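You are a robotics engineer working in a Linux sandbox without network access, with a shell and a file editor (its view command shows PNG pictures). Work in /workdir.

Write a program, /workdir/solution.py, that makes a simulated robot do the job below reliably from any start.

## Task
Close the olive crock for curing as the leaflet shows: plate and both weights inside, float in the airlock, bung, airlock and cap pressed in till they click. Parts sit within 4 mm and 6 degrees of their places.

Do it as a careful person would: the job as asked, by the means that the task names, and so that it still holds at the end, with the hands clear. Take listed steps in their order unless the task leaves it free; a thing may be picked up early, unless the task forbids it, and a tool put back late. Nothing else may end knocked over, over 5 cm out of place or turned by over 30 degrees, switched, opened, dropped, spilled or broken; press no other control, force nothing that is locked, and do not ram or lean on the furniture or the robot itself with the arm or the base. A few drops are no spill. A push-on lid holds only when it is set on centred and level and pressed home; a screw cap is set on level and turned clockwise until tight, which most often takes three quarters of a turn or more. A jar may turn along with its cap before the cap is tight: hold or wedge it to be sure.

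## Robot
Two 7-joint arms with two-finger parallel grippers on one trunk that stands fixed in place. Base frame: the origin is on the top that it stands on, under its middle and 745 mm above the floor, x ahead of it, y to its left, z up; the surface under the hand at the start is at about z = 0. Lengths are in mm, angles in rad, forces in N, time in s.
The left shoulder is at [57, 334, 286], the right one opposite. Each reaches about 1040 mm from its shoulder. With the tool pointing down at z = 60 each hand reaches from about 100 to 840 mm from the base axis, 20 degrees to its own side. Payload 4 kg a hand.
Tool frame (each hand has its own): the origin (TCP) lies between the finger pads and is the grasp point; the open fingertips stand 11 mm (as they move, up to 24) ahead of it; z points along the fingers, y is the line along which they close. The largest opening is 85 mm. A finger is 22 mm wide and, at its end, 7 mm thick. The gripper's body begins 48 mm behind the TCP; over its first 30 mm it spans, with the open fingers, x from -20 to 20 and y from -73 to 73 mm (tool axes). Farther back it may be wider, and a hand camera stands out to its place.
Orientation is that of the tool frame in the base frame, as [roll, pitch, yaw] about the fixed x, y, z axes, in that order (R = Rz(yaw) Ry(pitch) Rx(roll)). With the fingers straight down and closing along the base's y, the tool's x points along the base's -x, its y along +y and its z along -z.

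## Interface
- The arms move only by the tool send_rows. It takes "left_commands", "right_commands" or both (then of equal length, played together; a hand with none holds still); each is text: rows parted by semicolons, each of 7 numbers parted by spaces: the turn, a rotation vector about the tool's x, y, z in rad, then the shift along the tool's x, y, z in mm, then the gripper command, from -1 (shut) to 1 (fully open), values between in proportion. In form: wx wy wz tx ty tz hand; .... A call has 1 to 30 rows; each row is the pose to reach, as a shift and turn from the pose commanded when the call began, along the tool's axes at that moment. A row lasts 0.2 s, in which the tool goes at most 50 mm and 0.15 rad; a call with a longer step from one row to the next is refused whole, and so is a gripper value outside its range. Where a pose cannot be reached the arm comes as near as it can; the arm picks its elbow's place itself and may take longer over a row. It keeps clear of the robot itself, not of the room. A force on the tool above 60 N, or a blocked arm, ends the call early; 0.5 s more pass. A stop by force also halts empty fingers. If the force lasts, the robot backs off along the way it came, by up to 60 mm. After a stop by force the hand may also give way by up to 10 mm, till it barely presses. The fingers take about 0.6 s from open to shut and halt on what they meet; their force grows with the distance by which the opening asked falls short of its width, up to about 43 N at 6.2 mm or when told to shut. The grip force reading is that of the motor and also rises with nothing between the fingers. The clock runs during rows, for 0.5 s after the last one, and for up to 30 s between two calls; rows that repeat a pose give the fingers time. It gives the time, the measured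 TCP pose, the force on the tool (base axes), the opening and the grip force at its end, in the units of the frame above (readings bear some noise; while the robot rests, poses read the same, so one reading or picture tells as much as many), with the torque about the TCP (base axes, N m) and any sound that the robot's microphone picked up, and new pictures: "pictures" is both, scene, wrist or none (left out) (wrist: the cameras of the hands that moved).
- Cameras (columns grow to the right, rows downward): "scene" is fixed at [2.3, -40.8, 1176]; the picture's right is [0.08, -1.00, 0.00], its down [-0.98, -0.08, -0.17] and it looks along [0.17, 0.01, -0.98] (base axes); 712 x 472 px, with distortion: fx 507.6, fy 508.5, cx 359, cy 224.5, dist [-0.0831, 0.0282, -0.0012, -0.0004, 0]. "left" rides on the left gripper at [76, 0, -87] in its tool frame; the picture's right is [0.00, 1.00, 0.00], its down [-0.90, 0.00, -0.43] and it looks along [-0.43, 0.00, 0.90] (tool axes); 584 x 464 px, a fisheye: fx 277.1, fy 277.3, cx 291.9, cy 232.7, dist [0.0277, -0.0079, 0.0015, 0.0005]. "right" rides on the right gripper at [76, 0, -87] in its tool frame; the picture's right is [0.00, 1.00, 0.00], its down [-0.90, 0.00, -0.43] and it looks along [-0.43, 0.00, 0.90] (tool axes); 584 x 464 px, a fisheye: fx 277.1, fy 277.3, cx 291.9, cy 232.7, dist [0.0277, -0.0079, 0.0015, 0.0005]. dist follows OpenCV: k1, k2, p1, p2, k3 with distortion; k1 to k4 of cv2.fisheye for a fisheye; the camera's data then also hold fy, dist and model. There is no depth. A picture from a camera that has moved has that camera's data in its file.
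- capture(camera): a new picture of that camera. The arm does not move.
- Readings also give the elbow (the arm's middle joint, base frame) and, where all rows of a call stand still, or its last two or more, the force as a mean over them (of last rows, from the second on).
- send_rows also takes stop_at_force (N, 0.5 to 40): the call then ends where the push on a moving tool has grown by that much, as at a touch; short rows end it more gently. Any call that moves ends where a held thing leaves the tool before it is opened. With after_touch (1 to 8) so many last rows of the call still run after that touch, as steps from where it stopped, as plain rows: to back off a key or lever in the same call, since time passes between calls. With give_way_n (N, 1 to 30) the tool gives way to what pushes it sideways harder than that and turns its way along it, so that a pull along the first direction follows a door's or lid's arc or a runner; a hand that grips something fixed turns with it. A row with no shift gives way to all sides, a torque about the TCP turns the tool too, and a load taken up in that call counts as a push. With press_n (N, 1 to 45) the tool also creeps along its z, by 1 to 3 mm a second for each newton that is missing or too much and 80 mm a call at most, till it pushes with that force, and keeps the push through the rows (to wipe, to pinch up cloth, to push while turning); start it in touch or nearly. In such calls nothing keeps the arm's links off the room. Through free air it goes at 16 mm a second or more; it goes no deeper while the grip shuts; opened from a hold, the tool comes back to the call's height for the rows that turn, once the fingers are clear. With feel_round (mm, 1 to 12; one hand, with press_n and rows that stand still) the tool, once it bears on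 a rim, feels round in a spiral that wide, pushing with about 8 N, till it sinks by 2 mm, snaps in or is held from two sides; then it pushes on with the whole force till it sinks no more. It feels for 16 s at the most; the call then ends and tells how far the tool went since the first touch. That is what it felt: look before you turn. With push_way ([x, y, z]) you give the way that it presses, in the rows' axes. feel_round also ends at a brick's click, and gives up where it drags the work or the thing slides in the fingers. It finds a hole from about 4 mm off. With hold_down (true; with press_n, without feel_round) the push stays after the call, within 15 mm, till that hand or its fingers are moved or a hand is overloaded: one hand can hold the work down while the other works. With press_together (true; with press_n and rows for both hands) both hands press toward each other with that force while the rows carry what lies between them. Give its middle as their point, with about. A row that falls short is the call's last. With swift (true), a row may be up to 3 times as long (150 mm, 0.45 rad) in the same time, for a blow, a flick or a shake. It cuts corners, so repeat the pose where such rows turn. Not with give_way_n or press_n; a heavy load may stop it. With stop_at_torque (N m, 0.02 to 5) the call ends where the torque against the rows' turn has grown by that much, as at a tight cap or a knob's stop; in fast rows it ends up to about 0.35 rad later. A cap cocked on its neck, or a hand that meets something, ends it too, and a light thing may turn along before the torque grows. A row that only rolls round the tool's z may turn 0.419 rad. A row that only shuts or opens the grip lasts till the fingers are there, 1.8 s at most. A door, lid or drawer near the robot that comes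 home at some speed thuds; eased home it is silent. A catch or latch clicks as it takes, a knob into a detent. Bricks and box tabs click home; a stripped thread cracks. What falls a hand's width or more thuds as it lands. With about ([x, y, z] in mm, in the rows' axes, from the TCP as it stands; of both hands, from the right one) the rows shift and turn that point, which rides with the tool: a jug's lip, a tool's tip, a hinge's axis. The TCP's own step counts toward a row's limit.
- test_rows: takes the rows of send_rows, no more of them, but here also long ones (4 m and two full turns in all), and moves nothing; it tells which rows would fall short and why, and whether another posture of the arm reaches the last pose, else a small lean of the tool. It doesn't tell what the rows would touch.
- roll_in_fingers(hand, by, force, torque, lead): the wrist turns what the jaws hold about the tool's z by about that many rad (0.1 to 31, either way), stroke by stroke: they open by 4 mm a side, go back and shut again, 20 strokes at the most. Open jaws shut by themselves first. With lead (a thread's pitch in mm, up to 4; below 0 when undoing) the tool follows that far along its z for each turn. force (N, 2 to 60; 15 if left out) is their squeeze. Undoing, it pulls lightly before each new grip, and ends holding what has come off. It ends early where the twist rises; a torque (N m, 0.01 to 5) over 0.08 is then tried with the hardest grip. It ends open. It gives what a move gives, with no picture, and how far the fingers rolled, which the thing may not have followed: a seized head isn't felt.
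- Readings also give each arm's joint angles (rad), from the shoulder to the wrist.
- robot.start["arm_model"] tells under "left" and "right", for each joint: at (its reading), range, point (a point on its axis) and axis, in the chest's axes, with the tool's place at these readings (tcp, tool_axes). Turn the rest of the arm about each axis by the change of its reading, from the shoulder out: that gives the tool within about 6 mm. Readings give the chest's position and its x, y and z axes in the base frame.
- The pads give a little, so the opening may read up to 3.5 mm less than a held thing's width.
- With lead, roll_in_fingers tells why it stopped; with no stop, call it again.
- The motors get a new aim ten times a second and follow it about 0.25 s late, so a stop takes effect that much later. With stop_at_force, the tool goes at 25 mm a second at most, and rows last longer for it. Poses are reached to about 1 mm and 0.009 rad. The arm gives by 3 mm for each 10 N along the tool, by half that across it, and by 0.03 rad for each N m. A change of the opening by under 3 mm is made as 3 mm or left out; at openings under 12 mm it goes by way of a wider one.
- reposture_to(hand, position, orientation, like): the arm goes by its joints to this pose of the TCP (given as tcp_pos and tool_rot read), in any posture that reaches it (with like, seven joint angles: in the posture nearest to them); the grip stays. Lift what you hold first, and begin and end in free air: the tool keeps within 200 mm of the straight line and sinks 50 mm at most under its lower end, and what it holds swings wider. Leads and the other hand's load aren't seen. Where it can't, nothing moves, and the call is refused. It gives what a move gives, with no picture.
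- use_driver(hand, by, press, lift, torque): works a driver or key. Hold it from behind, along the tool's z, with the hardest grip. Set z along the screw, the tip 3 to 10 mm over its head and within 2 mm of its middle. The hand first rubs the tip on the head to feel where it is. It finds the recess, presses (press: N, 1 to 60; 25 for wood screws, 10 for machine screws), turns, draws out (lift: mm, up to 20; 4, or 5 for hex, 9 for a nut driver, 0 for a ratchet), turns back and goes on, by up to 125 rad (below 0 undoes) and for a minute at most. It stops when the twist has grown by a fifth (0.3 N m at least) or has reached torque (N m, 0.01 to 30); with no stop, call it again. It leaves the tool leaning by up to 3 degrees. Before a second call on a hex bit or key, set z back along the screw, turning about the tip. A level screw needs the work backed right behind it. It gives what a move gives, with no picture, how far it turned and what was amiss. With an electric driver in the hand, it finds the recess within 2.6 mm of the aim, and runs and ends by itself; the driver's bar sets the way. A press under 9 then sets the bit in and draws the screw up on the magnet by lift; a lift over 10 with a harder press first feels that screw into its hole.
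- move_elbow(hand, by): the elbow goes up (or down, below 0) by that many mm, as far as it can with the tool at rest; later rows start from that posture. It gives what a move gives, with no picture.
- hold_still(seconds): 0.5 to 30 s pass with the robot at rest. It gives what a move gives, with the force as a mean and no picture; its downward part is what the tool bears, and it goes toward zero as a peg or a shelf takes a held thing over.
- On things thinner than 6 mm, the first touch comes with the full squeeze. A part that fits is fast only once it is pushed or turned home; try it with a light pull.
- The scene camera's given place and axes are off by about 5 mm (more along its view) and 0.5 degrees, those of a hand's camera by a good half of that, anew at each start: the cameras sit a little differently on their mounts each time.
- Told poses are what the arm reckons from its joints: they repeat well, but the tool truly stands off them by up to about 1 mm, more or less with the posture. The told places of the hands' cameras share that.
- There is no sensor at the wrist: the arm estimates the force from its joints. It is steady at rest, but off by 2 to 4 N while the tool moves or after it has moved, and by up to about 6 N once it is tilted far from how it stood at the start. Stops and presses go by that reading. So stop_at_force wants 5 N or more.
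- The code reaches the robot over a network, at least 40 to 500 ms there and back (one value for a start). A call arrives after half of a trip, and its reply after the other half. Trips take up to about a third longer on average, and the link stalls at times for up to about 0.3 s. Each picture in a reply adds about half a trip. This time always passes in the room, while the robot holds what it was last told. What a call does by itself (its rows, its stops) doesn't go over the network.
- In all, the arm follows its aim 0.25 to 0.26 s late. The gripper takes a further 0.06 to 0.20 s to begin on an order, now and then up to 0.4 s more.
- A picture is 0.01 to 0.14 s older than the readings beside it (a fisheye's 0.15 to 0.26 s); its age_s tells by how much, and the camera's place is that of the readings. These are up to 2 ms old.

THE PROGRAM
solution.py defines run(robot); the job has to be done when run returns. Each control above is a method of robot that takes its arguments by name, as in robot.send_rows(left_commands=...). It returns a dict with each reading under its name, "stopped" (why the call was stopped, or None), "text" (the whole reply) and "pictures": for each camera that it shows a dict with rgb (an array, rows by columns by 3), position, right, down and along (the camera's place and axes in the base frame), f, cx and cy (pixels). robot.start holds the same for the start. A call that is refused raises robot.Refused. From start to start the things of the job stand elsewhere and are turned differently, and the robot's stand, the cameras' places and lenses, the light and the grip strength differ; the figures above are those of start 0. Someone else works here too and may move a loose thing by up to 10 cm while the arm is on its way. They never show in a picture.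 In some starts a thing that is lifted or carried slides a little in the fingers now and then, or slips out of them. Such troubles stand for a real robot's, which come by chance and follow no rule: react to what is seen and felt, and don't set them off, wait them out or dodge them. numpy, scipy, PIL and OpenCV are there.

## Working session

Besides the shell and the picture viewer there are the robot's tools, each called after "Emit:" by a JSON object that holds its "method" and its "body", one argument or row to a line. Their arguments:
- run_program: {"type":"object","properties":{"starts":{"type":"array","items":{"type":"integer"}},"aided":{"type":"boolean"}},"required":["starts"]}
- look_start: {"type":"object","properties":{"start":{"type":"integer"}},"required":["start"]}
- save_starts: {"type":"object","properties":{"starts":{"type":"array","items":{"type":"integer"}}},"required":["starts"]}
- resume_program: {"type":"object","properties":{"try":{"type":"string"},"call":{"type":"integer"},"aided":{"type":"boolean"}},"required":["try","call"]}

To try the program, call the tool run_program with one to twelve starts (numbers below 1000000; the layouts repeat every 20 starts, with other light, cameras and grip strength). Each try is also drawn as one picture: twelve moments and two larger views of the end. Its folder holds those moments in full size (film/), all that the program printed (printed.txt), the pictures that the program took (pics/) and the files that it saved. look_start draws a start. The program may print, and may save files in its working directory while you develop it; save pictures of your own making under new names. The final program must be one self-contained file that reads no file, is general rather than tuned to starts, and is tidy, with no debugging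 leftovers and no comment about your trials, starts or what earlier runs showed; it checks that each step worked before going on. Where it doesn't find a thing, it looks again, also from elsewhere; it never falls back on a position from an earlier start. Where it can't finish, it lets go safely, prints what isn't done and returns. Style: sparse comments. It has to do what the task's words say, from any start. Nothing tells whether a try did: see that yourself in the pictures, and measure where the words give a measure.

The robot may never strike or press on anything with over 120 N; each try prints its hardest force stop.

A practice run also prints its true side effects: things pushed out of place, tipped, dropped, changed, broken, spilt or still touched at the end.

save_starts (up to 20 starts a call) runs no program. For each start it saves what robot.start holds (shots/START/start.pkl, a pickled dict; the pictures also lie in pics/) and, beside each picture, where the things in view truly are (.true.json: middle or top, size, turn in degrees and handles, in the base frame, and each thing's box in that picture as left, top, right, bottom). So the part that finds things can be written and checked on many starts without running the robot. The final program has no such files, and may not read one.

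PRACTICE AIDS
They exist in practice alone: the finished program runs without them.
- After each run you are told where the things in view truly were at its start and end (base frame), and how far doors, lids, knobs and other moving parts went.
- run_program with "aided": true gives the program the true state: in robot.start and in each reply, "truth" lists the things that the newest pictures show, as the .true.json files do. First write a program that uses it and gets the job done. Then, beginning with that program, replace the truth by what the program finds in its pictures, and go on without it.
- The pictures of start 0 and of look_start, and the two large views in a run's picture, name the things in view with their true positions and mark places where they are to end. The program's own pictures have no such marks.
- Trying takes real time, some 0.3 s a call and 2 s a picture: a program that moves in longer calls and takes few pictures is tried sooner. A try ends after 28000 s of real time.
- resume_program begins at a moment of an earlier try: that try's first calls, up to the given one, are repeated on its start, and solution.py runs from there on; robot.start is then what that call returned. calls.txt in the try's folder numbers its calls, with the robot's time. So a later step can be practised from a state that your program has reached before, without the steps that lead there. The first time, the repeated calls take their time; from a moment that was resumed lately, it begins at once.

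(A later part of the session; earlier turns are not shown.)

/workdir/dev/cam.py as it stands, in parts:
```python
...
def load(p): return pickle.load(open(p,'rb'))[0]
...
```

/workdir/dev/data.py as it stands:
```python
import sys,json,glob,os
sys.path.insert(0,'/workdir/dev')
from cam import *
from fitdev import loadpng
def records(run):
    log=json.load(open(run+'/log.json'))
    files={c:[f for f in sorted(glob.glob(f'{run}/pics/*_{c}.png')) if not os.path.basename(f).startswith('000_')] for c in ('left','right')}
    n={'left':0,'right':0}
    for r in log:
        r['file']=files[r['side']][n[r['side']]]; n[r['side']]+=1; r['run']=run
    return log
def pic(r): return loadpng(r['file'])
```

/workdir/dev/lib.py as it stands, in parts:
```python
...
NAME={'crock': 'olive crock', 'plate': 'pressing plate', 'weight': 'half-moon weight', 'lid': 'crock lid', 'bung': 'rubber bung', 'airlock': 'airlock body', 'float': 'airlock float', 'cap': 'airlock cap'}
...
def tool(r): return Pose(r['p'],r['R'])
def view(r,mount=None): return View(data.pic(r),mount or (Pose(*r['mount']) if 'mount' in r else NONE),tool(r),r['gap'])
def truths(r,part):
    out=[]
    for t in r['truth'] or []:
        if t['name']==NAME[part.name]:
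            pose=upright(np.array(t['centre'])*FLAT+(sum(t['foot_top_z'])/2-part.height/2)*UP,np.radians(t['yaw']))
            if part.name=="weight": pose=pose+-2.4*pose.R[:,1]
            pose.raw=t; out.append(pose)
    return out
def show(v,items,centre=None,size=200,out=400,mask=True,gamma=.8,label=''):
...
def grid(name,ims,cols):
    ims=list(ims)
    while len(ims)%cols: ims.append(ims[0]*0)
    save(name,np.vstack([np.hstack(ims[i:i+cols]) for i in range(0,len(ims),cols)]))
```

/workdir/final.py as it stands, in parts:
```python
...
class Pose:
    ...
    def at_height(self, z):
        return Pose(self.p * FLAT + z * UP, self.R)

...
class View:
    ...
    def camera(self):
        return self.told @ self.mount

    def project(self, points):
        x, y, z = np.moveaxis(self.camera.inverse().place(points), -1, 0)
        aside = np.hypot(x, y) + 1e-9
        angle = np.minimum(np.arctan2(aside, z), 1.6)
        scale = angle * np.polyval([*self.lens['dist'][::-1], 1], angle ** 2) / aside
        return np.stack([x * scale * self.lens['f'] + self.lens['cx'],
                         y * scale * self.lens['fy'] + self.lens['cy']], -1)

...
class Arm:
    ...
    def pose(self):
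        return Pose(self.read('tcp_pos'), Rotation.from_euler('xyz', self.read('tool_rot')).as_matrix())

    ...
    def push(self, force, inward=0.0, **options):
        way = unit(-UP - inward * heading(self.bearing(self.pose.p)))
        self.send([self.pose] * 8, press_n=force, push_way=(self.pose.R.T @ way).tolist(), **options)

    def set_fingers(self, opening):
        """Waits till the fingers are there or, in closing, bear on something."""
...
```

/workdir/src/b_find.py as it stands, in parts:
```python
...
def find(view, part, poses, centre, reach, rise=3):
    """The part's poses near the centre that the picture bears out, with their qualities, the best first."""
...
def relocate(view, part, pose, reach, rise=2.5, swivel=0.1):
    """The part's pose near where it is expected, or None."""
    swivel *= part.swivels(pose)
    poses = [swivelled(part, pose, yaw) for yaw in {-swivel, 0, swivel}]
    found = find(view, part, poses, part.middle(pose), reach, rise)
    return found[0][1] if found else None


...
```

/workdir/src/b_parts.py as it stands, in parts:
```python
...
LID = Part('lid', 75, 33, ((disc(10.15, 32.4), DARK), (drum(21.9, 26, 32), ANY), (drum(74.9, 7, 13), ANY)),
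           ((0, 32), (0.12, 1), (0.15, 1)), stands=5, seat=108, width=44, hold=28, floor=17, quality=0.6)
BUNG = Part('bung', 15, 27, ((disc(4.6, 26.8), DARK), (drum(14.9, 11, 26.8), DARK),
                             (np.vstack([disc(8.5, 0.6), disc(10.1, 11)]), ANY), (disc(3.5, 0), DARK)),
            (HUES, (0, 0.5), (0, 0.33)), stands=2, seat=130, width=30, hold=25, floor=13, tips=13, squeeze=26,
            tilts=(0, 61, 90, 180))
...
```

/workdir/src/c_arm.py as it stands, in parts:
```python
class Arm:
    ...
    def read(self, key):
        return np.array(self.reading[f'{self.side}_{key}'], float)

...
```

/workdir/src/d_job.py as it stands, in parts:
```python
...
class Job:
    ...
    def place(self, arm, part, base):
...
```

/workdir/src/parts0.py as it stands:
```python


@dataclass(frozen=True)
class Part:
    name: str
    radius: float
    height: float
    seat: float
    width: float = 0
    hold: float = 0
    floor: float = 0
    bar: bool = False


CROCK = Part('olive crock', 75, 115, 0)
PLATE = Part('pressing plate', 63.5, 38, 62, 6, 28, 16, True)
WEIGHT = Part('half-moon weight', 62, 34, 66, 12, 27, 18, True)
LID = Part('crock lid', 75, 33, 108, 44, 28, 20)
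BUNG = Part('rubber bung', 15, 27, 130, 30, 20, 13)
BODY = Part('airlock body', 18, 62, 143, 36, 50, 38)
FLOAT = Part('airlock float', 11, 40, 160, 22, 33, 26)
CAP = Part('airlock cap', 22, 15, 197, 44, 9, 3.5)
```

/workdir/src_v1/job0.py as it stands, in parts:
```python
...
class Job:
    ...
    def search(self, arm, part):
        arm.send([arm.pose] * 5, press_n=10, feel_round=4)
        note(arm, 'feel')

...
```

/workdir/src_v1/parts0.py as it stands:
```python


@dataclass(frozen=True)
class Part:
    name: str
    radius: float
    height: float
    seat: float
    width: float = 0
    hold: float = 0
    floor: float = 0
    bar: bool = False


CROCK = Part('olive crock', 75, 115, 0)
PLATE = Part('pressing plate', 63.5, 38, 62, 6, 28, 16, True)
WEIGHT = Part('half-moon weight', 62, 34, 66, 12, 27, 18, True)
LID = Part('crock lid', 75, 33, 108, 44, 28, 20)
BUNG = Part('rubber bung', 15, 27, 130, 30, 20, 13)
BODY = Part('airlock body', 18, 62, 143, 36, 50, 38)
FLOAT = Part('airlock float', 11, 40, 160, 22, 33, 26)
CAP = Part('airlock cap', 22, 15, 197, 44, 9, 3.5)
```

```bash
cd /workdir && python3 - <<'E'
import json
for run in ('039_start73','039_start53'):
    log=json.load(open(f'runs/{run}/log.json')); last=None
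    for i,r in enumerate(log):
        t=[(x['centre'],x['yaw']) for x in r['truth'] if x['name']=='airlock tray']
        if t and t!=last: print(run,i,r['tag'],round(r['clock']),t,[round(v) for v in r['p']]); last=t
print([(i,r['tag'].split('<')[0][:4],[round(v) for v in r['p']]) for i,r in enumerate(log)][24:50])
E
grep "find #" runs/039_start53/out.txt | sed -n '/#1[4-9] /p;/#2[0-9] /p;/#3[0-2] /p' | grep -v ": $" | grep -vE "#1[5-7] " | cut -c1-210 | head -30; grep "find #" runs/039_start73/out.txt | sed -n '/#4[0-9] /p' | grep -v cap | cut -c1-150
```

```text
039_start73 0 survey<persist  8 [([305.0, -458.0, 11.0], -90.0)] [300, -291, 360]
039_start73 48 track<aim cap 501 [([302.0, -460.0, 11.0], -89.0)] [294, -109, 264]
039_start53 0 survey<persist  8 [([305.0, -458.0, 11.0], -90.0)] [300, -290, 360]
[(24, 'trac', [342, -146, 167]), (25, 'insp', [297, -177, 236]), (26, 'insp', [309, -104, 238]), (27, 'surv', [230, -219, 360]), (28, 'exam', [174, 60, 74]), (29, 'exam', [144, 62, 75]), (30, 'exam', [179, 58, 71]), (31, 'surv', [381, -300, 360]), (32, 'surv', [231, -219, 361]), (33, 'exam', [185, 84, 74]), (34, 'exam', [198, 61, 73]), (35, 'exam', [184, 84, 74]), (36, 'surv', [302, -40, 360]), (37, 'exam', [282, -56, 74]), (38, 'exam', [289, -52, 74]), (39, 'exam', [281, -56, 74]), (40, 'surv', [301, -290, 359]), (41, 'surv', [231, -221, 360]), (42, 'surv', [381, -300, 360]), (43, 'surv', [231, -220, 359]), (44, 'exam', [184, 83, 74]), (45, 'exam', [195, 61, 73]), (46, 'exam', [183, 84, 73]), (47, 'surv', [301, -40, 360]), (48, 'exam', [281, -56, 74]), (49, 'exam', [289, -52, 74])]
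   find #14 lid t0 r15: 0.67 [343.6, -147.3, 108.0] err=[1.6, 0.7, 0.0]
   find #18 bung t0 r25: 0.92 [222.2, -539.8, 4.4] err=[0.2, 0.2, -0.6]
   find #19 bung t0 r12: 0.87 [222.0, -540.1, 4.6] err=[-0.0, -0.1, -0.4]
   find #20 bung t0 r12: 0.82 [222.3, -540.2, 4.3] err=[0.3, -0.2, -0.7]
   find #21 lid t0 r20: 0.67 [343.6, -147.4, 108.0] err=[1.6, 0.6, 0.0]
   find #27 bung t0 r380: 0.47 [157.5, 57.4, 2.1] err=[-131.5, 126.4, -0.4] TILT=33; 0.46 [20.4, 85.1, 2.6] err=[-268.6, 154.1, 0.1] TILT=33
   find #27 bung t61 r380: 0.66 [166.4, 60.8, 9.5] err=[-134.3, 128.2, 0.0] TILT=33; 0.53 [34.2, 62.4, 12.0] err=[-266.5, 132.8, 2.5] TILT=33; 0.48 [3.2, 93.9, 11.7] err=[-275.2, 157.9, 2.3] TILT=33
   find #27 bung t90 r380: 0.58 [2.1, 87.7, 18.1] err=[-273.4, 157.4, 2.1] TILT=33; 0.57 [149.4, 86.9, 20.1] err=[-135.6, 143.1, 4.1] TILT=33
   find #27 bung t180 r380: 0.59 [150.9, 62.9, 30.5] err=[-138.1, 131.9, 1.0] TILT=33
   find #32 bung t0 r380: 0.52 [202.0, 75.6, 2.7] err=[-87.0, 144.6, 0.2] TILT=33; 0.44 [3.0, -10.8, 3.3] err=[-286.0, 58.2, 0.8] TILT=33; 0.42 [291.7, -69.8, 1.6] err=[2.7, -0.8, -0.9] TILT=33
   find #32 bung t61 r380: 0.48 [-58.6, -5.0, 11.0] err=[-336.2, 61.0, 1.6] TILT=33; 0.46 [1.9, -28.8, 10.0] err=[-285.5, 51.9, 0.5] TILT=33; 0.45 [212.3, 83.0, 10.5] err=[-87.4, 147.2, 1.0] TILT=33
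   find #32 bung t90 r380: 0.48 [279.8, -54.1, 18.0] err=[-0.3, 4.8, 2.0] TILT=33; 0.43 [-44.1, 6.7, 18.2] err=[-334.3, 62.2, 2.2] TILT=33
   find #32 bung t180 r380: 0.56 [201.9, 79.3, 30.2] err=[-87.1, 148.3, 0.7] TILT=33; 0.43 [292.1, -67.1, 29.9] err=[3.1, 1.9, 0.4] TILT=33
   find #48 airlock t0 r20: 0.94 [340.9, -150.7, 143.0] err=[-0.1, -0.7, 0.0]
```

View /workdir/runs/039_start53/film.png

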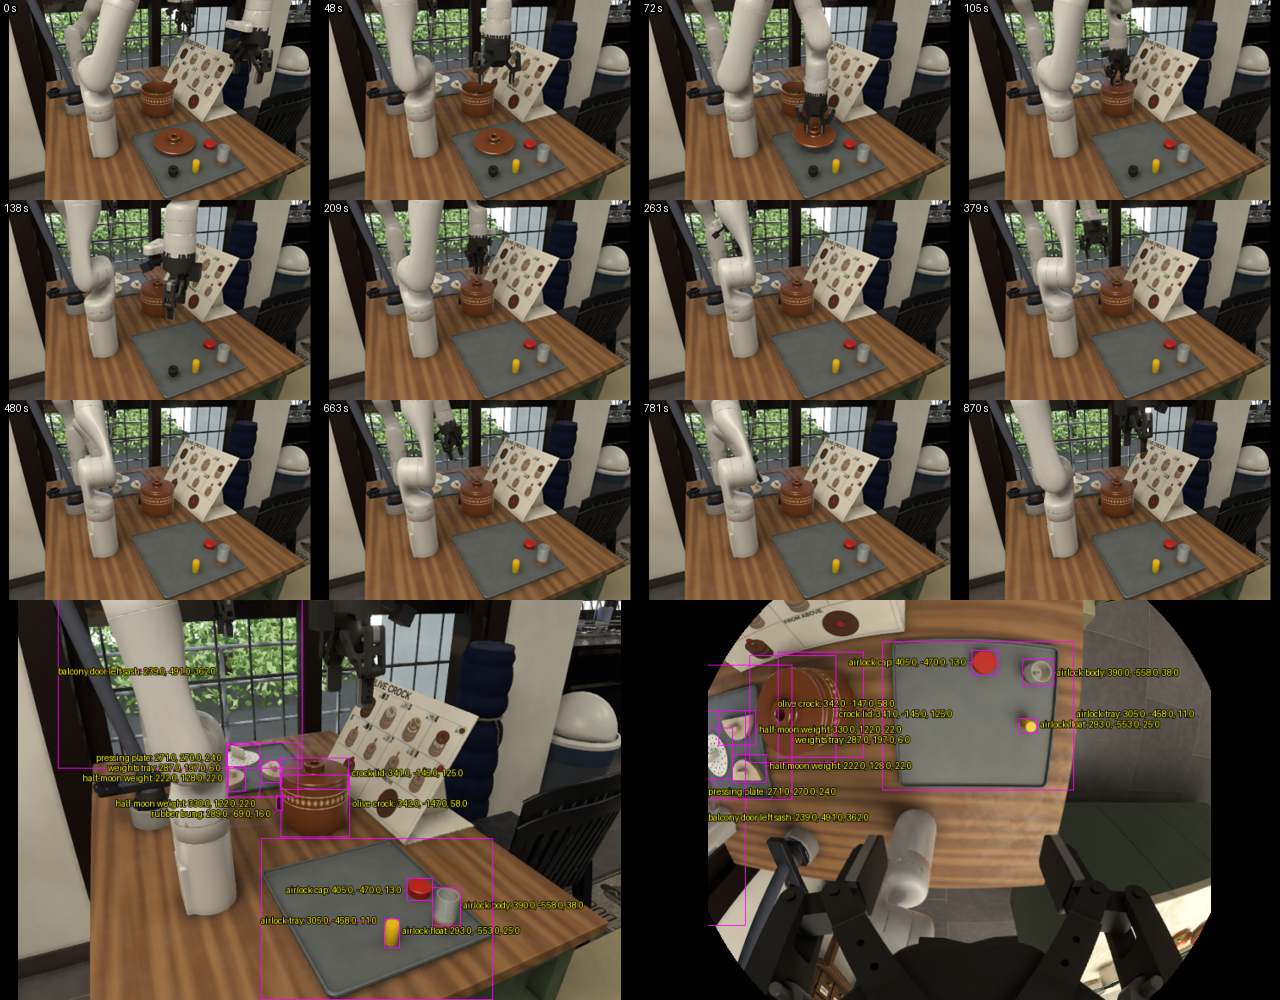

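```bash
cd /workdir/dev && cat > c7.py <<'E'
from lib import *
ims=[]
L=data.records('/workdir/runs/039_start53')
for i in (14,21,22,23,24,37,38,39):
    r=L[i]; v=view(r)
    if i<22:
        t=truths(r,LID)[0].at_height(108); p=relocate(v,LID,t,20,0); print(i,p.p,t.p,v.camera.p)
        ims.append(show(v,[(LID,p)],centre=v.project(t.place([0,0,32])),size=150,out=350,gamma=.6,label=str(i)))
    else:
        t=truths(r,BUNG)[0]; c=np.array(t.raw['centre'],float); d=np.linalg.norm(v.camera.p-c)
        ims.append(show(v,[],centre=v.project(c),size=277*80/d,out=350,gamma=.6,label=f"{i} tilt {t.raw['tilt']} {c}"))
grid('c7',ims,4)
E
python3 c7.py; cd ..; python3 - <<'E'
import glob,re
for f in sorted(glob.glob('runs/02[6-7]*/out.txt')+glob.glob('runs/03[79]*/out.txt')):
    part=None;row=[];err=''
    for l in open(f):
        m=re.search(r'PLAN (\w+)',l)
        if m: part=m[1]
        if 'feel_round' in l: row.append(part+':'+re.search(r'touch: (\[.*?\])',l)[1] if 'touch: [' in l else part)
    print(f[5:-8],row,end=' | ' if not row else '\n')
E
```

```text
14 [ 343.58794489 -147.32956098  108.        ] [ 342. -148.  108.] [ 335.23515059 -124.93316038  311.31385344]
21 [ 343.55369472 -147.44673653  108.        ] [ 342. -148.  108.] [ 337.62259335 -134.26310119  297.91179887]
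026_start69 [] | 026_start70 ['bung:[-1.2, -2.0, -0.5]']
026_start71 [] | 026_start72 ['bung:[-1.4, -0.5, -8.2]']
026_start73 ['bung:[0.8, -0.7, -6.2]']
026_start74 ['bung:[-0.7, -0.1, -7.5]']
026_start75 ['bung:[-0.2, -0.7, -7.7]', 'airlock:[0.4, 3.3, -0.4]', 'cap:[-0.5, 0.2, -6.3]']
026_start76 ['cap:[0.6, -0.1, -6.2]']
027_start77 [] | 027_start78 ['bung:[-0.8, -1.4, -7.1]']
027_start79 ['bung:[0.2, -1.3, -6.9]']
027_start80 ['bung:[-0.3, -0.2, -7.0]']
027_start81 [] | 027_start82 ['bung:[-1.3, -3.7, -5.2]']
037_start53 ['bung:[0.8, -0.5, -6.7]', 'airlock:[-0.1, -1.1, 0.0]']
037_start55 ['bung:[-1.0, -0.3, -7.1]']
037_start62 ['bung:[-0.7, 0.1, -6.9]', 'cap:[-0.9, -1.7, -0.2]']
037_start73 ['bung:[0.2, 0.3, -8.2]']
037_start78 ['bung:[0.4, -0.1, -6.9]']
039_start104 ['bung:[1.2, -0.6, -7.4]']
039_start53 ['bung:[-1.2, -0.2, -7.0]']
039_start62 ['bung:[0.0, 0.1, -7.1]']
039_start66 ['bung:[0.0, -0.3, -8.4]', 'cap:[-0.6, -0.3, -6.8]']
039_start73 ['cap:[2.6, 4.0, 0.0]']
039_start77 ['bung:[0.0, -1.9, -7.1]']
```

View /workdir/view/c7.png

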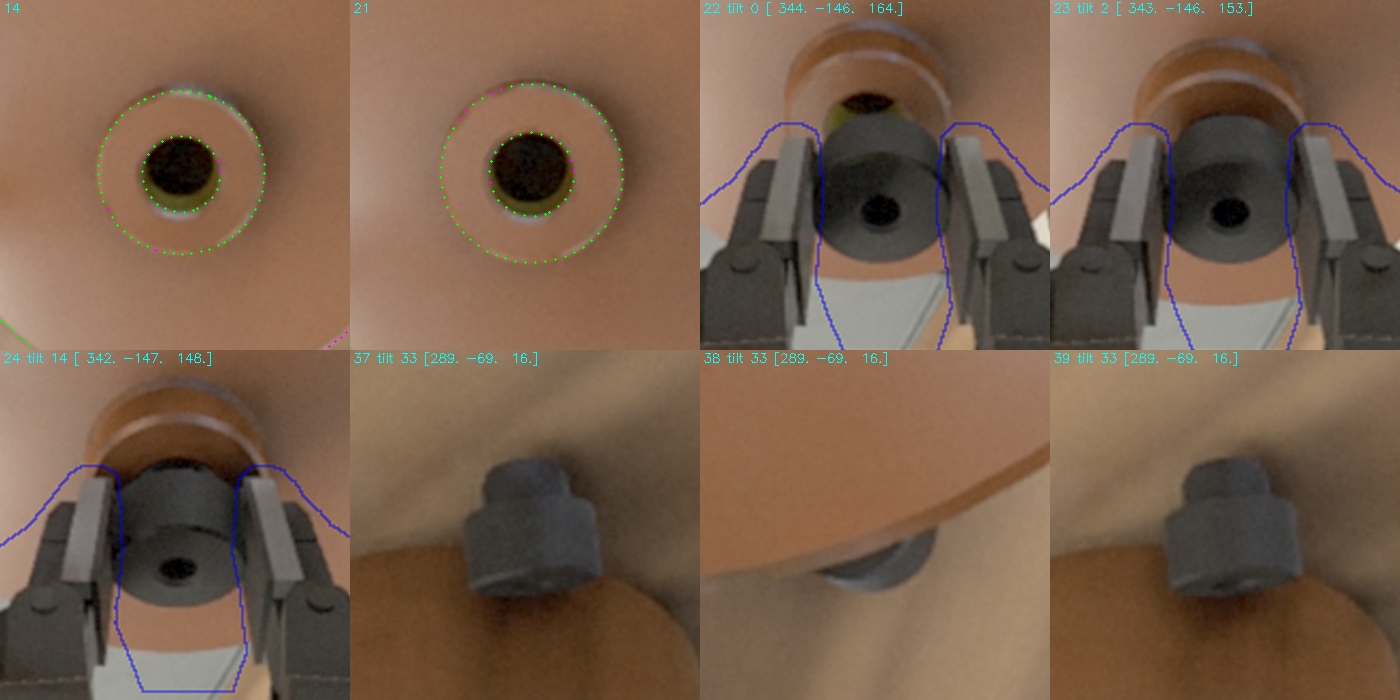

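```bash
cd /workdir && python3 - <<'E'
import glob,re
for f in sorted(glob.glob('runs/02[0-7]*/out.txt')+glob.glob('runs/03[79]*/out.txt')):
    L=open(f).read().split('\n'); part=None
    for i,l in enumerate(L):
        m=re.search(r'PLAN (\w+)',l)
        if m: part=m[1]
        if 'feel_round' in l and part=='bung':
            t=next(x for x in L[i+1:] if 'track' in x); b=[x for x in L[:i] if 'track' in x][-1]
            print(f[5:-8],'before',re.search(r'foot-seat (\S+)',b)[1],'F',re.search(r'F=(\[.*?\])',l)[1],'after',re.search(r'foot-seat (\S+)',t)[1],t[t.find('TILT'):] if 'TILT' in t else '',l[l.find('stopped in row')+30:][:60] if 'stopped' in l else '')
E
sed -n 1,400p runs/039_start53/calls.txt | awk '$2>196 && $2<206'
```

```text
020_start53 before 9.9 F [0.7, -0.8, 0.1] after 1.8   it sank and bears again, or is held from two sides; the com
021_start53 before 9.7 F [-0.3, -0.8, 0.2] after 2.0   it sank and bears again, or is held from two sides; the com
021_start56 before 9.6 F [-0.2, -0.8, 4.5] after 3.1   it sank and bears again, or is held from two sides; the com
021_start57 before 11.6 F [1.1, 4.0, 0.9] after 2.7 TILT=5  it sank and bears again, or is held from two sides; the com
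023_start59 before 8.4 F [-0.2, 0.4, 3.4] after 2.5   it sank and bears again, or is held from two sides; the com
023_start60 before 6.7 F [0.0, -1.4, 1.4] after 0.4 TILT=17  it sank and bears again, or is held from two sides; the com
023_start61 before 7.7 F [-1.7, -2.5, -0.7] after -3.1   it sank and bears again, or is held from two sides; the com
023_start62 before 7.1 F [0.2, -0.7, 0.6] after 0.5   it sank and bears again, or is held from two sides; the com
023_start63 before 6.2 F [-1.0, -1.2, 3.2] after -0.4   it sank and bears again, or is held from two sides; the com
025_start66 before 9.9 F [1.6, -0.2, 3.2] after 1.7   it sank and bears again, or is held from two sides; the com
026_start70 before 7.6 F [2.9, 0.1, 7.4] after 2.3  
026_start72 before 8.1 F [0.5, 0.7, 0.0] after 0.9 TILT=2  it sank and bears again, or is held from two sides; the com
026_start73 before 7.3 F [-1.1, 0.3, 2.5] after 0.6   it sank and bears again, or is held from two sides; the com
026_start74 before 8.6 F [0.4, 0.4, 1.0] after 1.7   it sank and bears again, or is held from two sides; the com
026_start75 before 9.2 F [-0.6, 0.8, 2.6] after 1.2   it sank and bears again, or is held from two sides; the com
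027_start78 before 8.2 F [-1.9, -0.8, 1.9] after 2.0   it sank and bears again, or is held from two sides; the com
027_start79 before 8.3 F [-0.8, 0.1, 2.5] after 1.5   it sank and bears again, or is held from two sides; the com
027_start80 before 5.4 F [-0.8, -1.6, 3.0] after -1.0   it sank and bears again, or is held from two sides; the com
027_start82 before 7.9 F [-0.4, 0.7, 1.4] after 2.7 TILT=14  it sank and bears again, or is held from two sides; the com
037_start53 before 8.3 F [-1.4, 0.6, 1.0] after 1.9   it sank and bears again, or is held from two sides; the com
037_start55 before 7.9 F [0.9, -0.3, 0.8] after 0.8   it sank and bears again, or is held from two sides; the com
037_start62 before 7.8 F [-0.4, -1.4, 0.6] after 0.6   it sank and bears again, or is held from two sides; the com
037_start73 before 7.9 F [-0.4, -0.1, 4.0] after 0.2   it sank and bears again, or is held from two sides; the com
037_start78 before 7.9 F [-1.7, -0.4, 1.2] after 1.9   it sank and bears again, or is held from two sides; the com
039_start104 before 8.2 F [-1.1, -0.3, 0.9] after 1.2   it sank and bears again, or is held from two sides; the com
039_start53 before 9.4 F [-1.3, -0.5, 1.5] after 3.7 TILT=14  it sank and bears again, or is held from two sides; the com
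039_start62 before 7.6 F [-0.9, -0.7, 1.8] after 1.3   it sank and bears again, or is held from two sides; the com
039_start66 before 8.9 F [-0.6, 0.3, 0.4] after 2.2   it sank and bears again, or is held from two sides; the com
039_start77 before 8.2 F [1.5, 0.3, 1.5] after 1.5   it sank and bears again, or is held from two sides; the com
116 196.7 s send_rows
117 198.0 s send_rows
118 198.1 s capture
119 202.9 s send_rows
120 203.0 s capture
121 204.3 s send_rows
122 205.6 s send_rows
```

```bash
cd /workdir && cat src/x_res.py | head -30; cat src/x_press.py | head -30; for r in 027_start82 023_start60; do grep -m1 -B2 "feel_round" runs/$r/out.txt | cut -c1-110; t=$(grep -m1 "feel_round" runs/$r/out.txt | awk '{print $1}'); awk -v t=$t '$2>t-7 && $2<t+1' runs/$r/calls.txt; done
```

```text
_MODEL = {"left": {"at": [-0.66462, 0.50405, -1.49034, 1.64585, 0.50405, 1.468, 2.26771], "range": [[-3.05433, 3.05433], [-2.19911, 2.19911], [-3.05433, 3.05433], [0.03491, 2.53073], [-3.05433, 3.05433], [-2.04204, 2.04204], [-3.05433, 3.05433]], "point": [[60.0, 330.0, -128.3], [56.7, 334.2, 0.0], [132.7, 401.9, 184.2], [208.7, 460.8, 371.5], [337.9, 298.2, 352.9], [405.6, 217.4, 341.8], [405.1, 217.4, 174.3]], "axis": [[0.0, 0.0, -1.0], [-0.6167, 0.7872, 0.0], [0.3802, 0.2979, 0.8756], [0.6375, 0.6015, -0.4814], [0.6397, -0.7615, -0.1043], [0.7656, 0.6434, -0.0013], [-0.002, 0.0005, -1.0]], "slides": [False, False, False, False, False, False, False], "tcp": [404.8, 217.5, 32.3], "tool_axes": [[-1.0, -0.002, 0.002], [-0.002, 1.0, 0.0005], [-0.002, 0.0005, -1.0]]}, "right": {"at": [-0.31678, 0.26756, -0.87354, 1.5694, 0.20735, 1.39975, 2.56616], "range": [[-3.05433, 3.05433], [-2.19911, 2.19911], [-3.05433, 3.05433], [0.03491, 2.53073], [-3.05433, 3.05433], [-2.04204, 2.04204], [-3.05433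, 3.05433]], "point": [[60.0, -330.0, -128.3], [58.3, -335.1, 0.0], [109.2, -358.5, 202.9], [158.8, -370.5, 407.1], [328.1, -253.5, 373.3], [415.7, -196.6, 355.5], [415.9, -196.3, 188.0]], "axis": [[0.0, 0.0, 1.0], [0.3115, 0.9502, 0.0], [-0.2512, 0.0823, -0.9644], [-0.5025, 0.8405, 0.2027], [-0.8276, -0.5355, 0.1684], [-0.5432, 0.8396, -0.0002], [-0.0016, -0.0008, 1.0]], "slides": [False, False, False, False, False, False, False], "tcp": [416.1, -196.2, 46.0], "tool_axes": [[-1.0, 0.0011, -0.0016], [0.0011, 1.0, 0.0008], [0.0016, 0.0008, -1.0]]}}
_assemble = Job.assemble
_init = Job.__init__


def _init2(self, robot):
    start = robot.start
    start.setdefault('arm_model', _MODEL)
    start['pictures'] = {side: robot.capture(camera=side)['pictures'][side] for side in ('left', 'right')}
    _init(self, robot)


def _assemble2(self):
    arm = self.arms[1]
    at = np.array([411., 131, 0])
    self.fitted = [Thing(CROCK, upright(at)), Thing(PLATE, upright(at + 62 * UP)), Thing(WEIGHT, upright(at + 66 * UP)), Thing(WEIGHT, upright(at + 66 * UP))]
    high = replace(LID, stands=108)
    self.loose = [Thing(high, upright(at + 108 * UP))]
    look_at = self.look_at
    self.look_at = lambda arm, point, height, twist=None, back=55: look_at(arm, point, height + 103, twist, back)
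    self.calibrate(arm, high)
    self.look_at = look_at
    self.fitted.append(Thing(LID, self.loose.pop().pose))
    self.spare = np.array([345., -153, 5])
    self.follow_crock(arm, self.fitted[-1])
    self.survey(arm, (CAP, FLOAT, AIRLOCK, BUNG), *STATIONS[0])
    self.persist(arm, self.place, BUNG, self.fitted[-1])



def run(robot):
    arm = Arm.__new__(Arm)
    arm.robot, arm.side, arm.reading, arm.clicked, arm.opening = robot, 'right', robot.start, False, 24
    arm.shoulder = np.array([57, -334, 286.])
    R = arm.pose.R
    for off in (2, -2, 3.5, -3.5):
        for tips in (18, 21, 24, 27):
            arm.opening = 50
            arm.settle(Pose(arm.pose.p * FLAT + 262 * UP, R), 2)
            t = next(t for t in robot.capture(camera='right')['truth'] if t['name'] == 'airlock body')
            c = np.array(t['centre']) * FLAT
            arm.set_fingers(tips)
            goal = Pose(c + off * R[:, 1] + (205 + 10 + fingertip(tips)) * UP, R)
            arm.settle(goal, 0.6)
            arm.lower(14, 6)
            out = []
            for force in (25, 35, 45):
                arm.push(force, 0.12)
                d = R.T @ (arm.pose.p - goal.p)
                out.append(f"y{d[1]:.1f} z{d[2]:.1f} g{arm.gap} F{arm.read('contact_force')[2]:.0f}")
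                if d[2] > 12:
                    break
            for _ in range(2):
                arm.send(arm.line(arm.pose + 20 * UP, 10))
            print(tips, off, ' | '.join(out))
   303.3 right {'stop_at_force': 7} p=[386.1, -26.1, 181.1] F=[-1.0, 0.7, 2.2] gap=28.8 ["stopped in row 4 (ri
   track #41 [4.2, 0.1, 43.1] foot-seat 7.9 gap 28.8 err=[0.3, -3.0, -1.8] TILT=4
   307.3 right {'press_n': 10, 'feel_round': 3} p=[384.8, -29.6, 175.9] F=[-0.4, 0.7, 1.4] gap=28.8 ['the righ
200 301.0 s send_rows
201 302.0 s send_rows
202 303.3 s send_rows
203 303.4 s capture
204 307.3 s send_rows
205 307.4 s capture
   290.2 right {'stop_at_force': 7} p=[398.0, 108.2, 173.8] F=[-0.9, -1.9, -1.2] gap=29.5 ["stopped in row 4 (
   track #41 [3.3, -0.2, 37.0] foot-seat 6.7 gap 29.5 err=[-1.7, -0.7, -1.8] TILT=2
   295.1 right {'press_n': 10, 'feel_round': 3} p=[396.5, 107.9, 167.5] F=[0.0, -1.4, 1.4] gap=29.2 ['the righ
198 288.8 s send_rows
199 290.2 s send_rows
200 290.3 s capture
201 295.1 s send_rows
202 295.1 s capture
```

```bash
cd /workdir && cat > src/x_bung.py <<'E'


def run(robot):
    arm = Arm.__new__(Arm)
    arm.robot, arm.side, arm.reading, arm.clicked, arm.opening = robot, 'right', robot.start, False, 26
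    arm.shoulder = np.array([57, -334, 286.])

    def state(tag):
        t = {t['name']: t for t in robot.capture(camera='right')['truth']}
        print(tag, arm.pose.p.round(1), arm.read('contact_force'), arm.gap, arm.clicked, [(t[n]['centre'], t[n]['tilt']) for n in ('rubber bung', 'crock lid') if n in t])
    state('start')
    for force in (12, 16):
        arm.push(force, 0.12)
        state(f'push {force}')
    arm.set_fingers(52)
    state('open')
E
cat final.py src/x_bung.py > solution.py
```

```text
(no output)
```

Emit:
{"method": "resume_program", "body": {
  "try": "039_start53",
  "call": 119,
  "aided": true
}}

```text
start 53: the program ran to its end; ended at 209 s after 7 calls; force stops 0; side effects: none; picture: runs/040_start53/film.png
truly, at the start (base frame, mm): olive crock middle [341.0, -147.0, 58.0], turned -88.0 degrees; pressing plate middle [271.0, 270.0, 24.0], turned -63.0 degrees; half-moon weight middle [222.0, 128.0, 22.0], turned -93.0 degrees; half-moon weight middle [330.0, 122.0, 22.0], turned 87.0 degrees; crock lid middle [295.0, -403.0, 22.0], turned -90.0 degrees; airlock float middle [293.0, -553.0, 25.0], turned -90.0 degrees; rubber bung middle [222.0, -540.0, 19.0], turned 21.0 degrees; airlock body middle [390.0, -558.0, 38.0], turned -90.0 degrees; airlock cap middle [405.0, -470.0, 13.0], turned -90.0 degrees; olive crock leaflet middle [564.0, -115.0, 133.0], turned -90.0 degrees; airlock tray middle [305.0, -458.0, 11.0], turned -90.0 degrees
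truly, at the end (base frame, mm): olive crock middle [341.0, -147.0, 58.0], turned -88.0 degrees; pressing plate middle [271.0, 270.0, 24.0], turned -63.0 degrees; half-moon weight middle [222.0, 128.0, 22.0], turned -93.0 degrees; half-moon weight middle [330.0, 122.0, 22.0], turned 87.0 degrees; crock lid middle [341.0, -145.0, 125.0], turned -43.0 degrees; airlock float middle [293.0, -553.0, 25.0], turned -90.0 degrees; rubber bung middle [388.0, 215.0, 20.0], turned 23.0 degrees; airlock body middle [390.0, -558.0, 38.0], turned -90.0 degrees; airlock cap middle [405.0, -470.0, 13.0], turned -90.0 degrees; balcony door left sash middle [239.0, 491.0, 362.0], slid to 0.0 (shut 0.0, open 600.0); olive crock leaflet middle [564.0, -115.0, 133.0], turned -90.0 degrees; airlock tray middle [305.0, -458.0, 11.0], turned -90.0 degrees; weights tray middle [287.0, 197.0, 6.0], turned -93.0 degrees
truly, parts that move: balcony door left sash slides from 0 (shut) to 600 (open) mm: 0 at the start, 0 to 0 on the way, 0 at the end
start [ 342.1 -146.3  167.3] [-1.3 -0.5  1.5] 29.1 False [([342.0, -147.0, 148.0], 14), ([341.0, -145.0, 125.0], 0)]
push 12 [ 342.1 -146.2  166.9] [-3.3 -1.5 10.8] 29.1 False [([342.0, -147.0, 147.0], 13), ([341.0, -145.0, 125.0], 0)]
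push 16 [ 342.  -145.9  164.5] [-4.7 -2.5 16.4] 28.9 False [([342.0, -147.0, 147.0], 12), ([342.0, -145.0, 124.0], 0)]
open [ 341.9 -146.   164.5] [-1.8 -1.3  1.3] 52.5 False [([375.0, 210.0, 20.0], 90), ([341.0, -145.0, 125.0], 0)]
```

Emit:
{"method": "resume_program", "body": {
  "try": "039_start53",
  "call": 117,
  "aided": true
}}

```text
start 53: the program ran to its end; ended at 204 s after 7 calls; force stops 0; side effects: none; picture: runs/041_start53/film.png
truly, at the start (base frame, mm): olive crock middle [341.0, -147.0, 58.0], turned -88.0 degrees; pressing plate middle [271.0, 270.0, 24.0], turned -63.0 degrees; half-moon weight middle [222.0, 128.0, 22.0], turned -93.0 degrees; half-moon weight middle [330.0, 122.0, 22.0], turned 87.0 degrees; crock lid middle [295.0, -403.0, 22.0], turned -90.0 degrees; airlock float middle [293.0, -553.0, 25.0], turned -90.0 degrees; rubber bung middle [222.0, -540.0, 19.0], turned 21.0 degrees; airlock body middle [390.0, -558.0, 38.0], turned -90.0 degrees; airlock cap middle [405.0, -470.0, 13.0], turned -90.0 degrees; olive crock leaflet middle [564.0, -115.0, 133.0], turned -90.0 degrees; airlock tray middle [305.0, -458.0, 11.0], turned -90.0 degrees
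truly, at the end (base frame, mm): olive crock middle [341.0, -147.0, 58.0], turned -88.0 degrees; pressing plate middle [271.0, 270.0, 24.0], turned -63.0 degrees; half-moon weight middle [222.0, 128.0, 22.0], turned -93.0 degrees; half-moon weight middle [330.0, 122.0, 22.0], turned 87.0 degrees; crock lid middle [343.0, -145.0, 125.0], turned -43.0 degrees; airlock float middle [293.0, -553.0, 25.0], turned -90.0 degrees; rubber bung middle [344.0, -148.0, 148.0], turned 90.0 degrees; airlock body middle [390.0, -558.0, 38.0], turned -90.0 degrees; airlock cap middle [405.0, -470.0, 13.0], turned -90.0 degrees; balcony door left sash middle [239.0, 491.0, 362.0], slid to 0.0 (shut 0.0, open 600.0); olive crock leaflet middle [564.0, -115.0, 133.0], turned -90.0 degrees; airlock tray middle [305.0, -458.0, 11.0], turned -90.0 degrees; weights tray middle [287.0, 197.0, 6.0], turned -93.0 degrees
truly, parts that move: balcony door left sash slides from 0 (shut) to 600 (open) mm: 0 at the start, 0 to 0 on the way, 0 at the end
start [ 343.3 -146.   174.3] [ 0.9 -1.9  1.2] 29.6 False [([343.0, -146.0, 153.0], 2), ([342.0, -148.0, 125.0], 0)]
push 12 [ 342.8 -147.4  168.8] [-1.4 -4.1 10.5] 28.9 False [([343.0, -148.0, 150.0], 15), ([343.0, -147.0, 125.0], 0)]
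push 16 [ 342.8 -146.7  164.5] [-0.9 -2.5 16. ] 28.9 False [([343.0, -148.0, 149.0], 23), ([343.0, -145.0, 124.0], 0)]
open [ 342.7 -146.6  164.7] [-0.4 -0.7  1. ] 52.5 False [([344.0, -148.0, 148.0], 18), ([343.0, -145.0, 125.0], 0)]
```

Emit:
{"method": "resume_program", "body": {
  "try": "027_start82",
  "call": 204,
  "aided": true
}}

```text
start 82: the program ran to its end; ended at 314 s after 7 calls; force stops 0; side effects: none; picture: runs/042_start82/film.png
truly, at the start (base frame, mm): olive crock middle [384.0, -27.0, 58.0], turned -96.0 degrees; pressing plate middle [328.0, 342.0, 24.0], turned -63.0 degrees; half-moon weight middle [283.0, 174.0, 22.0], turned -129.0 degrees; half-moon weight middle [386.0, 194.0, 22.0], turned 87.0 degrees; crock lid middle [345.0, -353.0, 22.0], turned -90.0 degrees; airlock float middle [343.0, -503.0, 25.0], turned -90.0 degrees; rubber bung middle [198.0, -483.0, 14.0], turned -32.0 degrees; airlock body middle [440.0, -508.0, 38.0], turned -90.0 degrees; airlock cap middle [455.0, -420.0, 13.0], turned -90.0 degrees; olive crock leaflet middle [605.0, -73.0, 133.0], turned -90.0 degrees; airlock tray middle [355.0, -408.0, 11.0], turned -90.0 degrees
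truly, at the end (base frame, mm): olive crock middle [384.0, -27.0, 58.0], turned -96.0 degrees; pressing plate middle [385.0, -28.0, 81.0], turned -138.0 degrees; half-moon weight middle [409.0, -54.0, 83.0], turned -138.0 degrees; half-moon weight middle [362.0, -3.0, 83.0], turned 42.0 degrees; crock lid middle [385.0, -28.0, 125.0], turned -47.0 degrees; airlock float middle [343.0, -503.0, 25.0], turned -90.0 degrees; rubber bung middle [384.0, -30.0, 148.0], turned 57.0 degrees; airlock body middle [440.0, -508.0, 38.0], turned -90.0 degrees; airlock cap middle [455.0, -420.0, 13.0], turned -90.0 degrees; balcony door left sash middle [289.0, 541.0, 362.0], slid to 0.0 (shut 0.0, open 600.0); olive crock leaflet middle [605.0, -73.0, 133.0], turned -90.0 degrees; weights tray middle [344.0, 269.0, 6.0], turned -93.0 degrees; airlock tray middle [355.0, -408.0, 11.0], turned -90.0 degrees
truly, parts that move: balcony door left sash slides from 0 (shut) to 600 (open) mm: 0 at the start, 0 to 0 on the way, 0 at the end
start [384.7 -29.9 175.9] [-0.4  0.7  1.4] 28.8 False [([384.0, -29.0, 150.0], 14), ([385.0, -28.0, 125.0], 0)]
push 12 [384.3 -30.4 171.6] [-0.2 -1.9 10.7] 28.8 False [([384.0, -30.0, 148.0], 20), ([385.0, -28.0, 125.0], 0)]
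push 16 [384.4 -30.  166.4] [ 0.3 -1.  15.6] 28.8 False [([384.0, -30.0, 148.0], 20), ([385.0, -28.0, 124.0], 0)]
open [384.3 -30.  166.4] [-1.1  0.2  1.9] 52.5 False [([384.0, -30.0, 148.0], 20), ([385.0, -28.0, 125.0], 0)]
```

Emit:
{"method": "resume_program", "body": {
  "try": "027_start82",
  "call": 202,
  "aided": true
}}

```text
start 82: the program ran to its end; ended at 310 s after 7 calls; force stops 0; side effects: none; picture: runs/043_start82/film.png
truly, at the start (base frame, mm): olive crock middle [384.0, -27.0, 58.0], turned -96.0 degrees; pressing plate middle [328.0, 342.0, 24.0], turned -63.0 degrees; half-moon weight middle [283.0, 174.0, 22.0], turned -129.0 degrees; half-moon weight middle [386.0, 194.0, 22.0], turned 87.0 degrees; crock lid middle [345.0, -353.0, 22.0], turned -90.0 degrees; airlock float middle [343.0, -503.0, 25.0], turned -90.0 degrees; rubber bung middle [198.0, -483.0, 14.0], turned -32.0 degrees; airlock body middle [440.0, -508.0, 38.0], turned -90.0 degrees; airlock cap middle [455.0, -420.0, 13.0], turned -90.0 degrees; olive crock leaflet middle [605.0, -73.0, 133.0], turned -90.0 degrees; airlock tray middle [355.0, -408.0, 11.0], turned -90.0 degrees
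truly, at the end (base frame, mm): olive crock middle [384.0, -27.0, 58.0], turned -96.0 degrees; pressing plate middle [385.0, -28.0, 81.0], turned -138.0 degrees; half-moon weight middle [409.0, -54.0, 83.0], turned -138.0 degrees; half-moon weight middle [362.0, -3.0, 83.0], turned 42.0 degrees; crock lid middle [386.0, -26.0, 125.0], turned -47.0 degrees; airlock float middle [343.0, -503.0, 25.0], turned -90.0 degrees; rubber bung middle [385.0, -28.0, 149.0], turned 56.0 degrees; airlock body middle [440.0, -508.0, 38.0], turned -90.0 degrees; airlock cap middle [455.0, -420.0, 13.0], turned -90.0 degrees; balcony door left sash middle [289.0, 541.0, 362.0], slid to 0.0 (shut 0.0, open 600.0); olive crock leaflet middle [605.0, -73.0, 133.0], turned -90.0 degrees; weights tray middle [344.0, 269.0, 6.0], turned -93.0 degrees; airlock tray middle [355.0, -408.0, 11.0], turned -90.0 degrees
truly, parts that move: balcony door left sash slides from 0 (shut) to 600 (open) mm: 0 at the start, 0 to 0 on the way, 0 at the end
start [386.  -26.2 181.3] [-1.   0.7  2.2] 28.8 False [([385.0, -26.0, 154.0], 4), ([384.0, -28.0, 125.0], 0)]
push 12 [385.6 -27.4 176.8] [-1.9 -2.9  9.7] 28.8 False [([385.0, -27.0, 151.0], 17), ([385.0, -26.0, 125.0], 0)]
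push 16 [385.7 -26.7 167.6] [-0.9  0.2 10.3] 28.8 False [([385.0, -28.0, 149.0], 25), ([386.0, -26.0, 125.0], 0)]
open [385.7 -26.8 167.5] [-1.4  1.   0.9] 52.5 False [([385.0, -28.0, 149.0], 25), ([386.0, -26.0, 125.0], 0)]
```

```bash
cd /workdir/dev && cat > b1.py <<'E'
from lib import *
rows=[]
for run in sorted(glob.glob('/workdir/runs/02[3-7]*')+glob.glob('/workdir/runs/03[79]*')):
    try: L=json.load(open(run+'/log.json'))
    except Exception: continue
    for name,base in (('bung','lid'),('airlock','bung'),('cap','airlock')):
        idx=[i for i,r in enumerate(L) if r['tag']=='track<aim '+name]
        if not idx: continue
        i=idx[0]
        while i+1 in idx: i+=1
        r=L[i]; T=tool(r)
        if T.R[2,2]>-.99: continue
        blocked=L[i+1]['tag'].startswith('track<insert')
        q=L[i+1] if blocked else r
        t={x['name']:x for x in q['truth']}
        if NAME[name] not in t or NAME[base] not in t: continue
        d=(np.array(t[NAME[name]]['centre'])-t[NAME[base]]['centre'])
        rows.append((name,blocked,(T.R.T@d)[:2],d[2],t[NAME[name]]['tilt'],run[-11:]))
for name in ('bung','airlock','cap'):
    for b in (False,True):
        a=np.array([r[2] for r in rows if r[0]==name and r[1]==b])
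        if len(a): print(name,'blocked' if b else 'straight in',len(a),'mean',a.mean(0).round(2),'sd',a.std(0).round(2))
print([(r[2].round(1).tolist(),int(r[3]),r[4]) for r in rows if r[0]=='bung' and r[1]])
E
python3 b1.py; cd ..; grep -n "squeeze" src_v1/*.py src/job*.py src/parts0.py | cut -c1-160 | head; grep -l "squeeze" runs/0[01]*/solution.py | head -1
```

```text
bung straight in 3 mean [2.48 0.11] sd [2.27 0.4 ]
bung blocked 11 mean [-1.07  0.14] sd [1.48 0.83]
airlock straight in 28 mean [-1.48 -0.01] sd [11.14  0.71]
airlock blocked 2 mean [ 1.56 -0.72] sd [0.85 0.14]
cap straight in 21 mean [0.53 0.11] sd [0.62 0.77]
cap blocked 8 mean [0.55 0.08] sd [0.57 0.9 ]
[([-2.8, 1.0], 27, 0), ([0.7, -1.3], 28, 8), ([0.1, -0.1], 27, 0), ([-1.1, -0.6], 27, 4), ([-2.3, -0.5], 26, 0), ([-1.8, 0.5], 29, 4), ([-0.5, 0.9], 26, 3), ([-1.1, 0.5], 27, 1), ([-0.8, -0.6], 27, 2), ([1.6, 1.7], 28, 2), ([-3.8, 0.0], 27, 3)]
src_v1/b_parts.py:36:    squeeze: float = 0  # opening asked for while it is held
src_v1/b_parts.py:80:            (HUES, (0, 0.5), (0, 0.33)), stands=2, seat=130, width=30, hold=25, floor=13, tips=13, squeeze=26,
src_v1/c_arm.py:37:        return max(part.width - 5, part.squeeze + 1.2) < self.gap < part.width + 3
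src_v1/d_job.py:286:        arm.set_fingers(part.squeeze)
src_v1/job1.py:147:        arm.set_fingers(part.squeeze)
src/job1.py:147:        arm.set_fingers(part.squeeze)
runs/013_start6/solution.py
```

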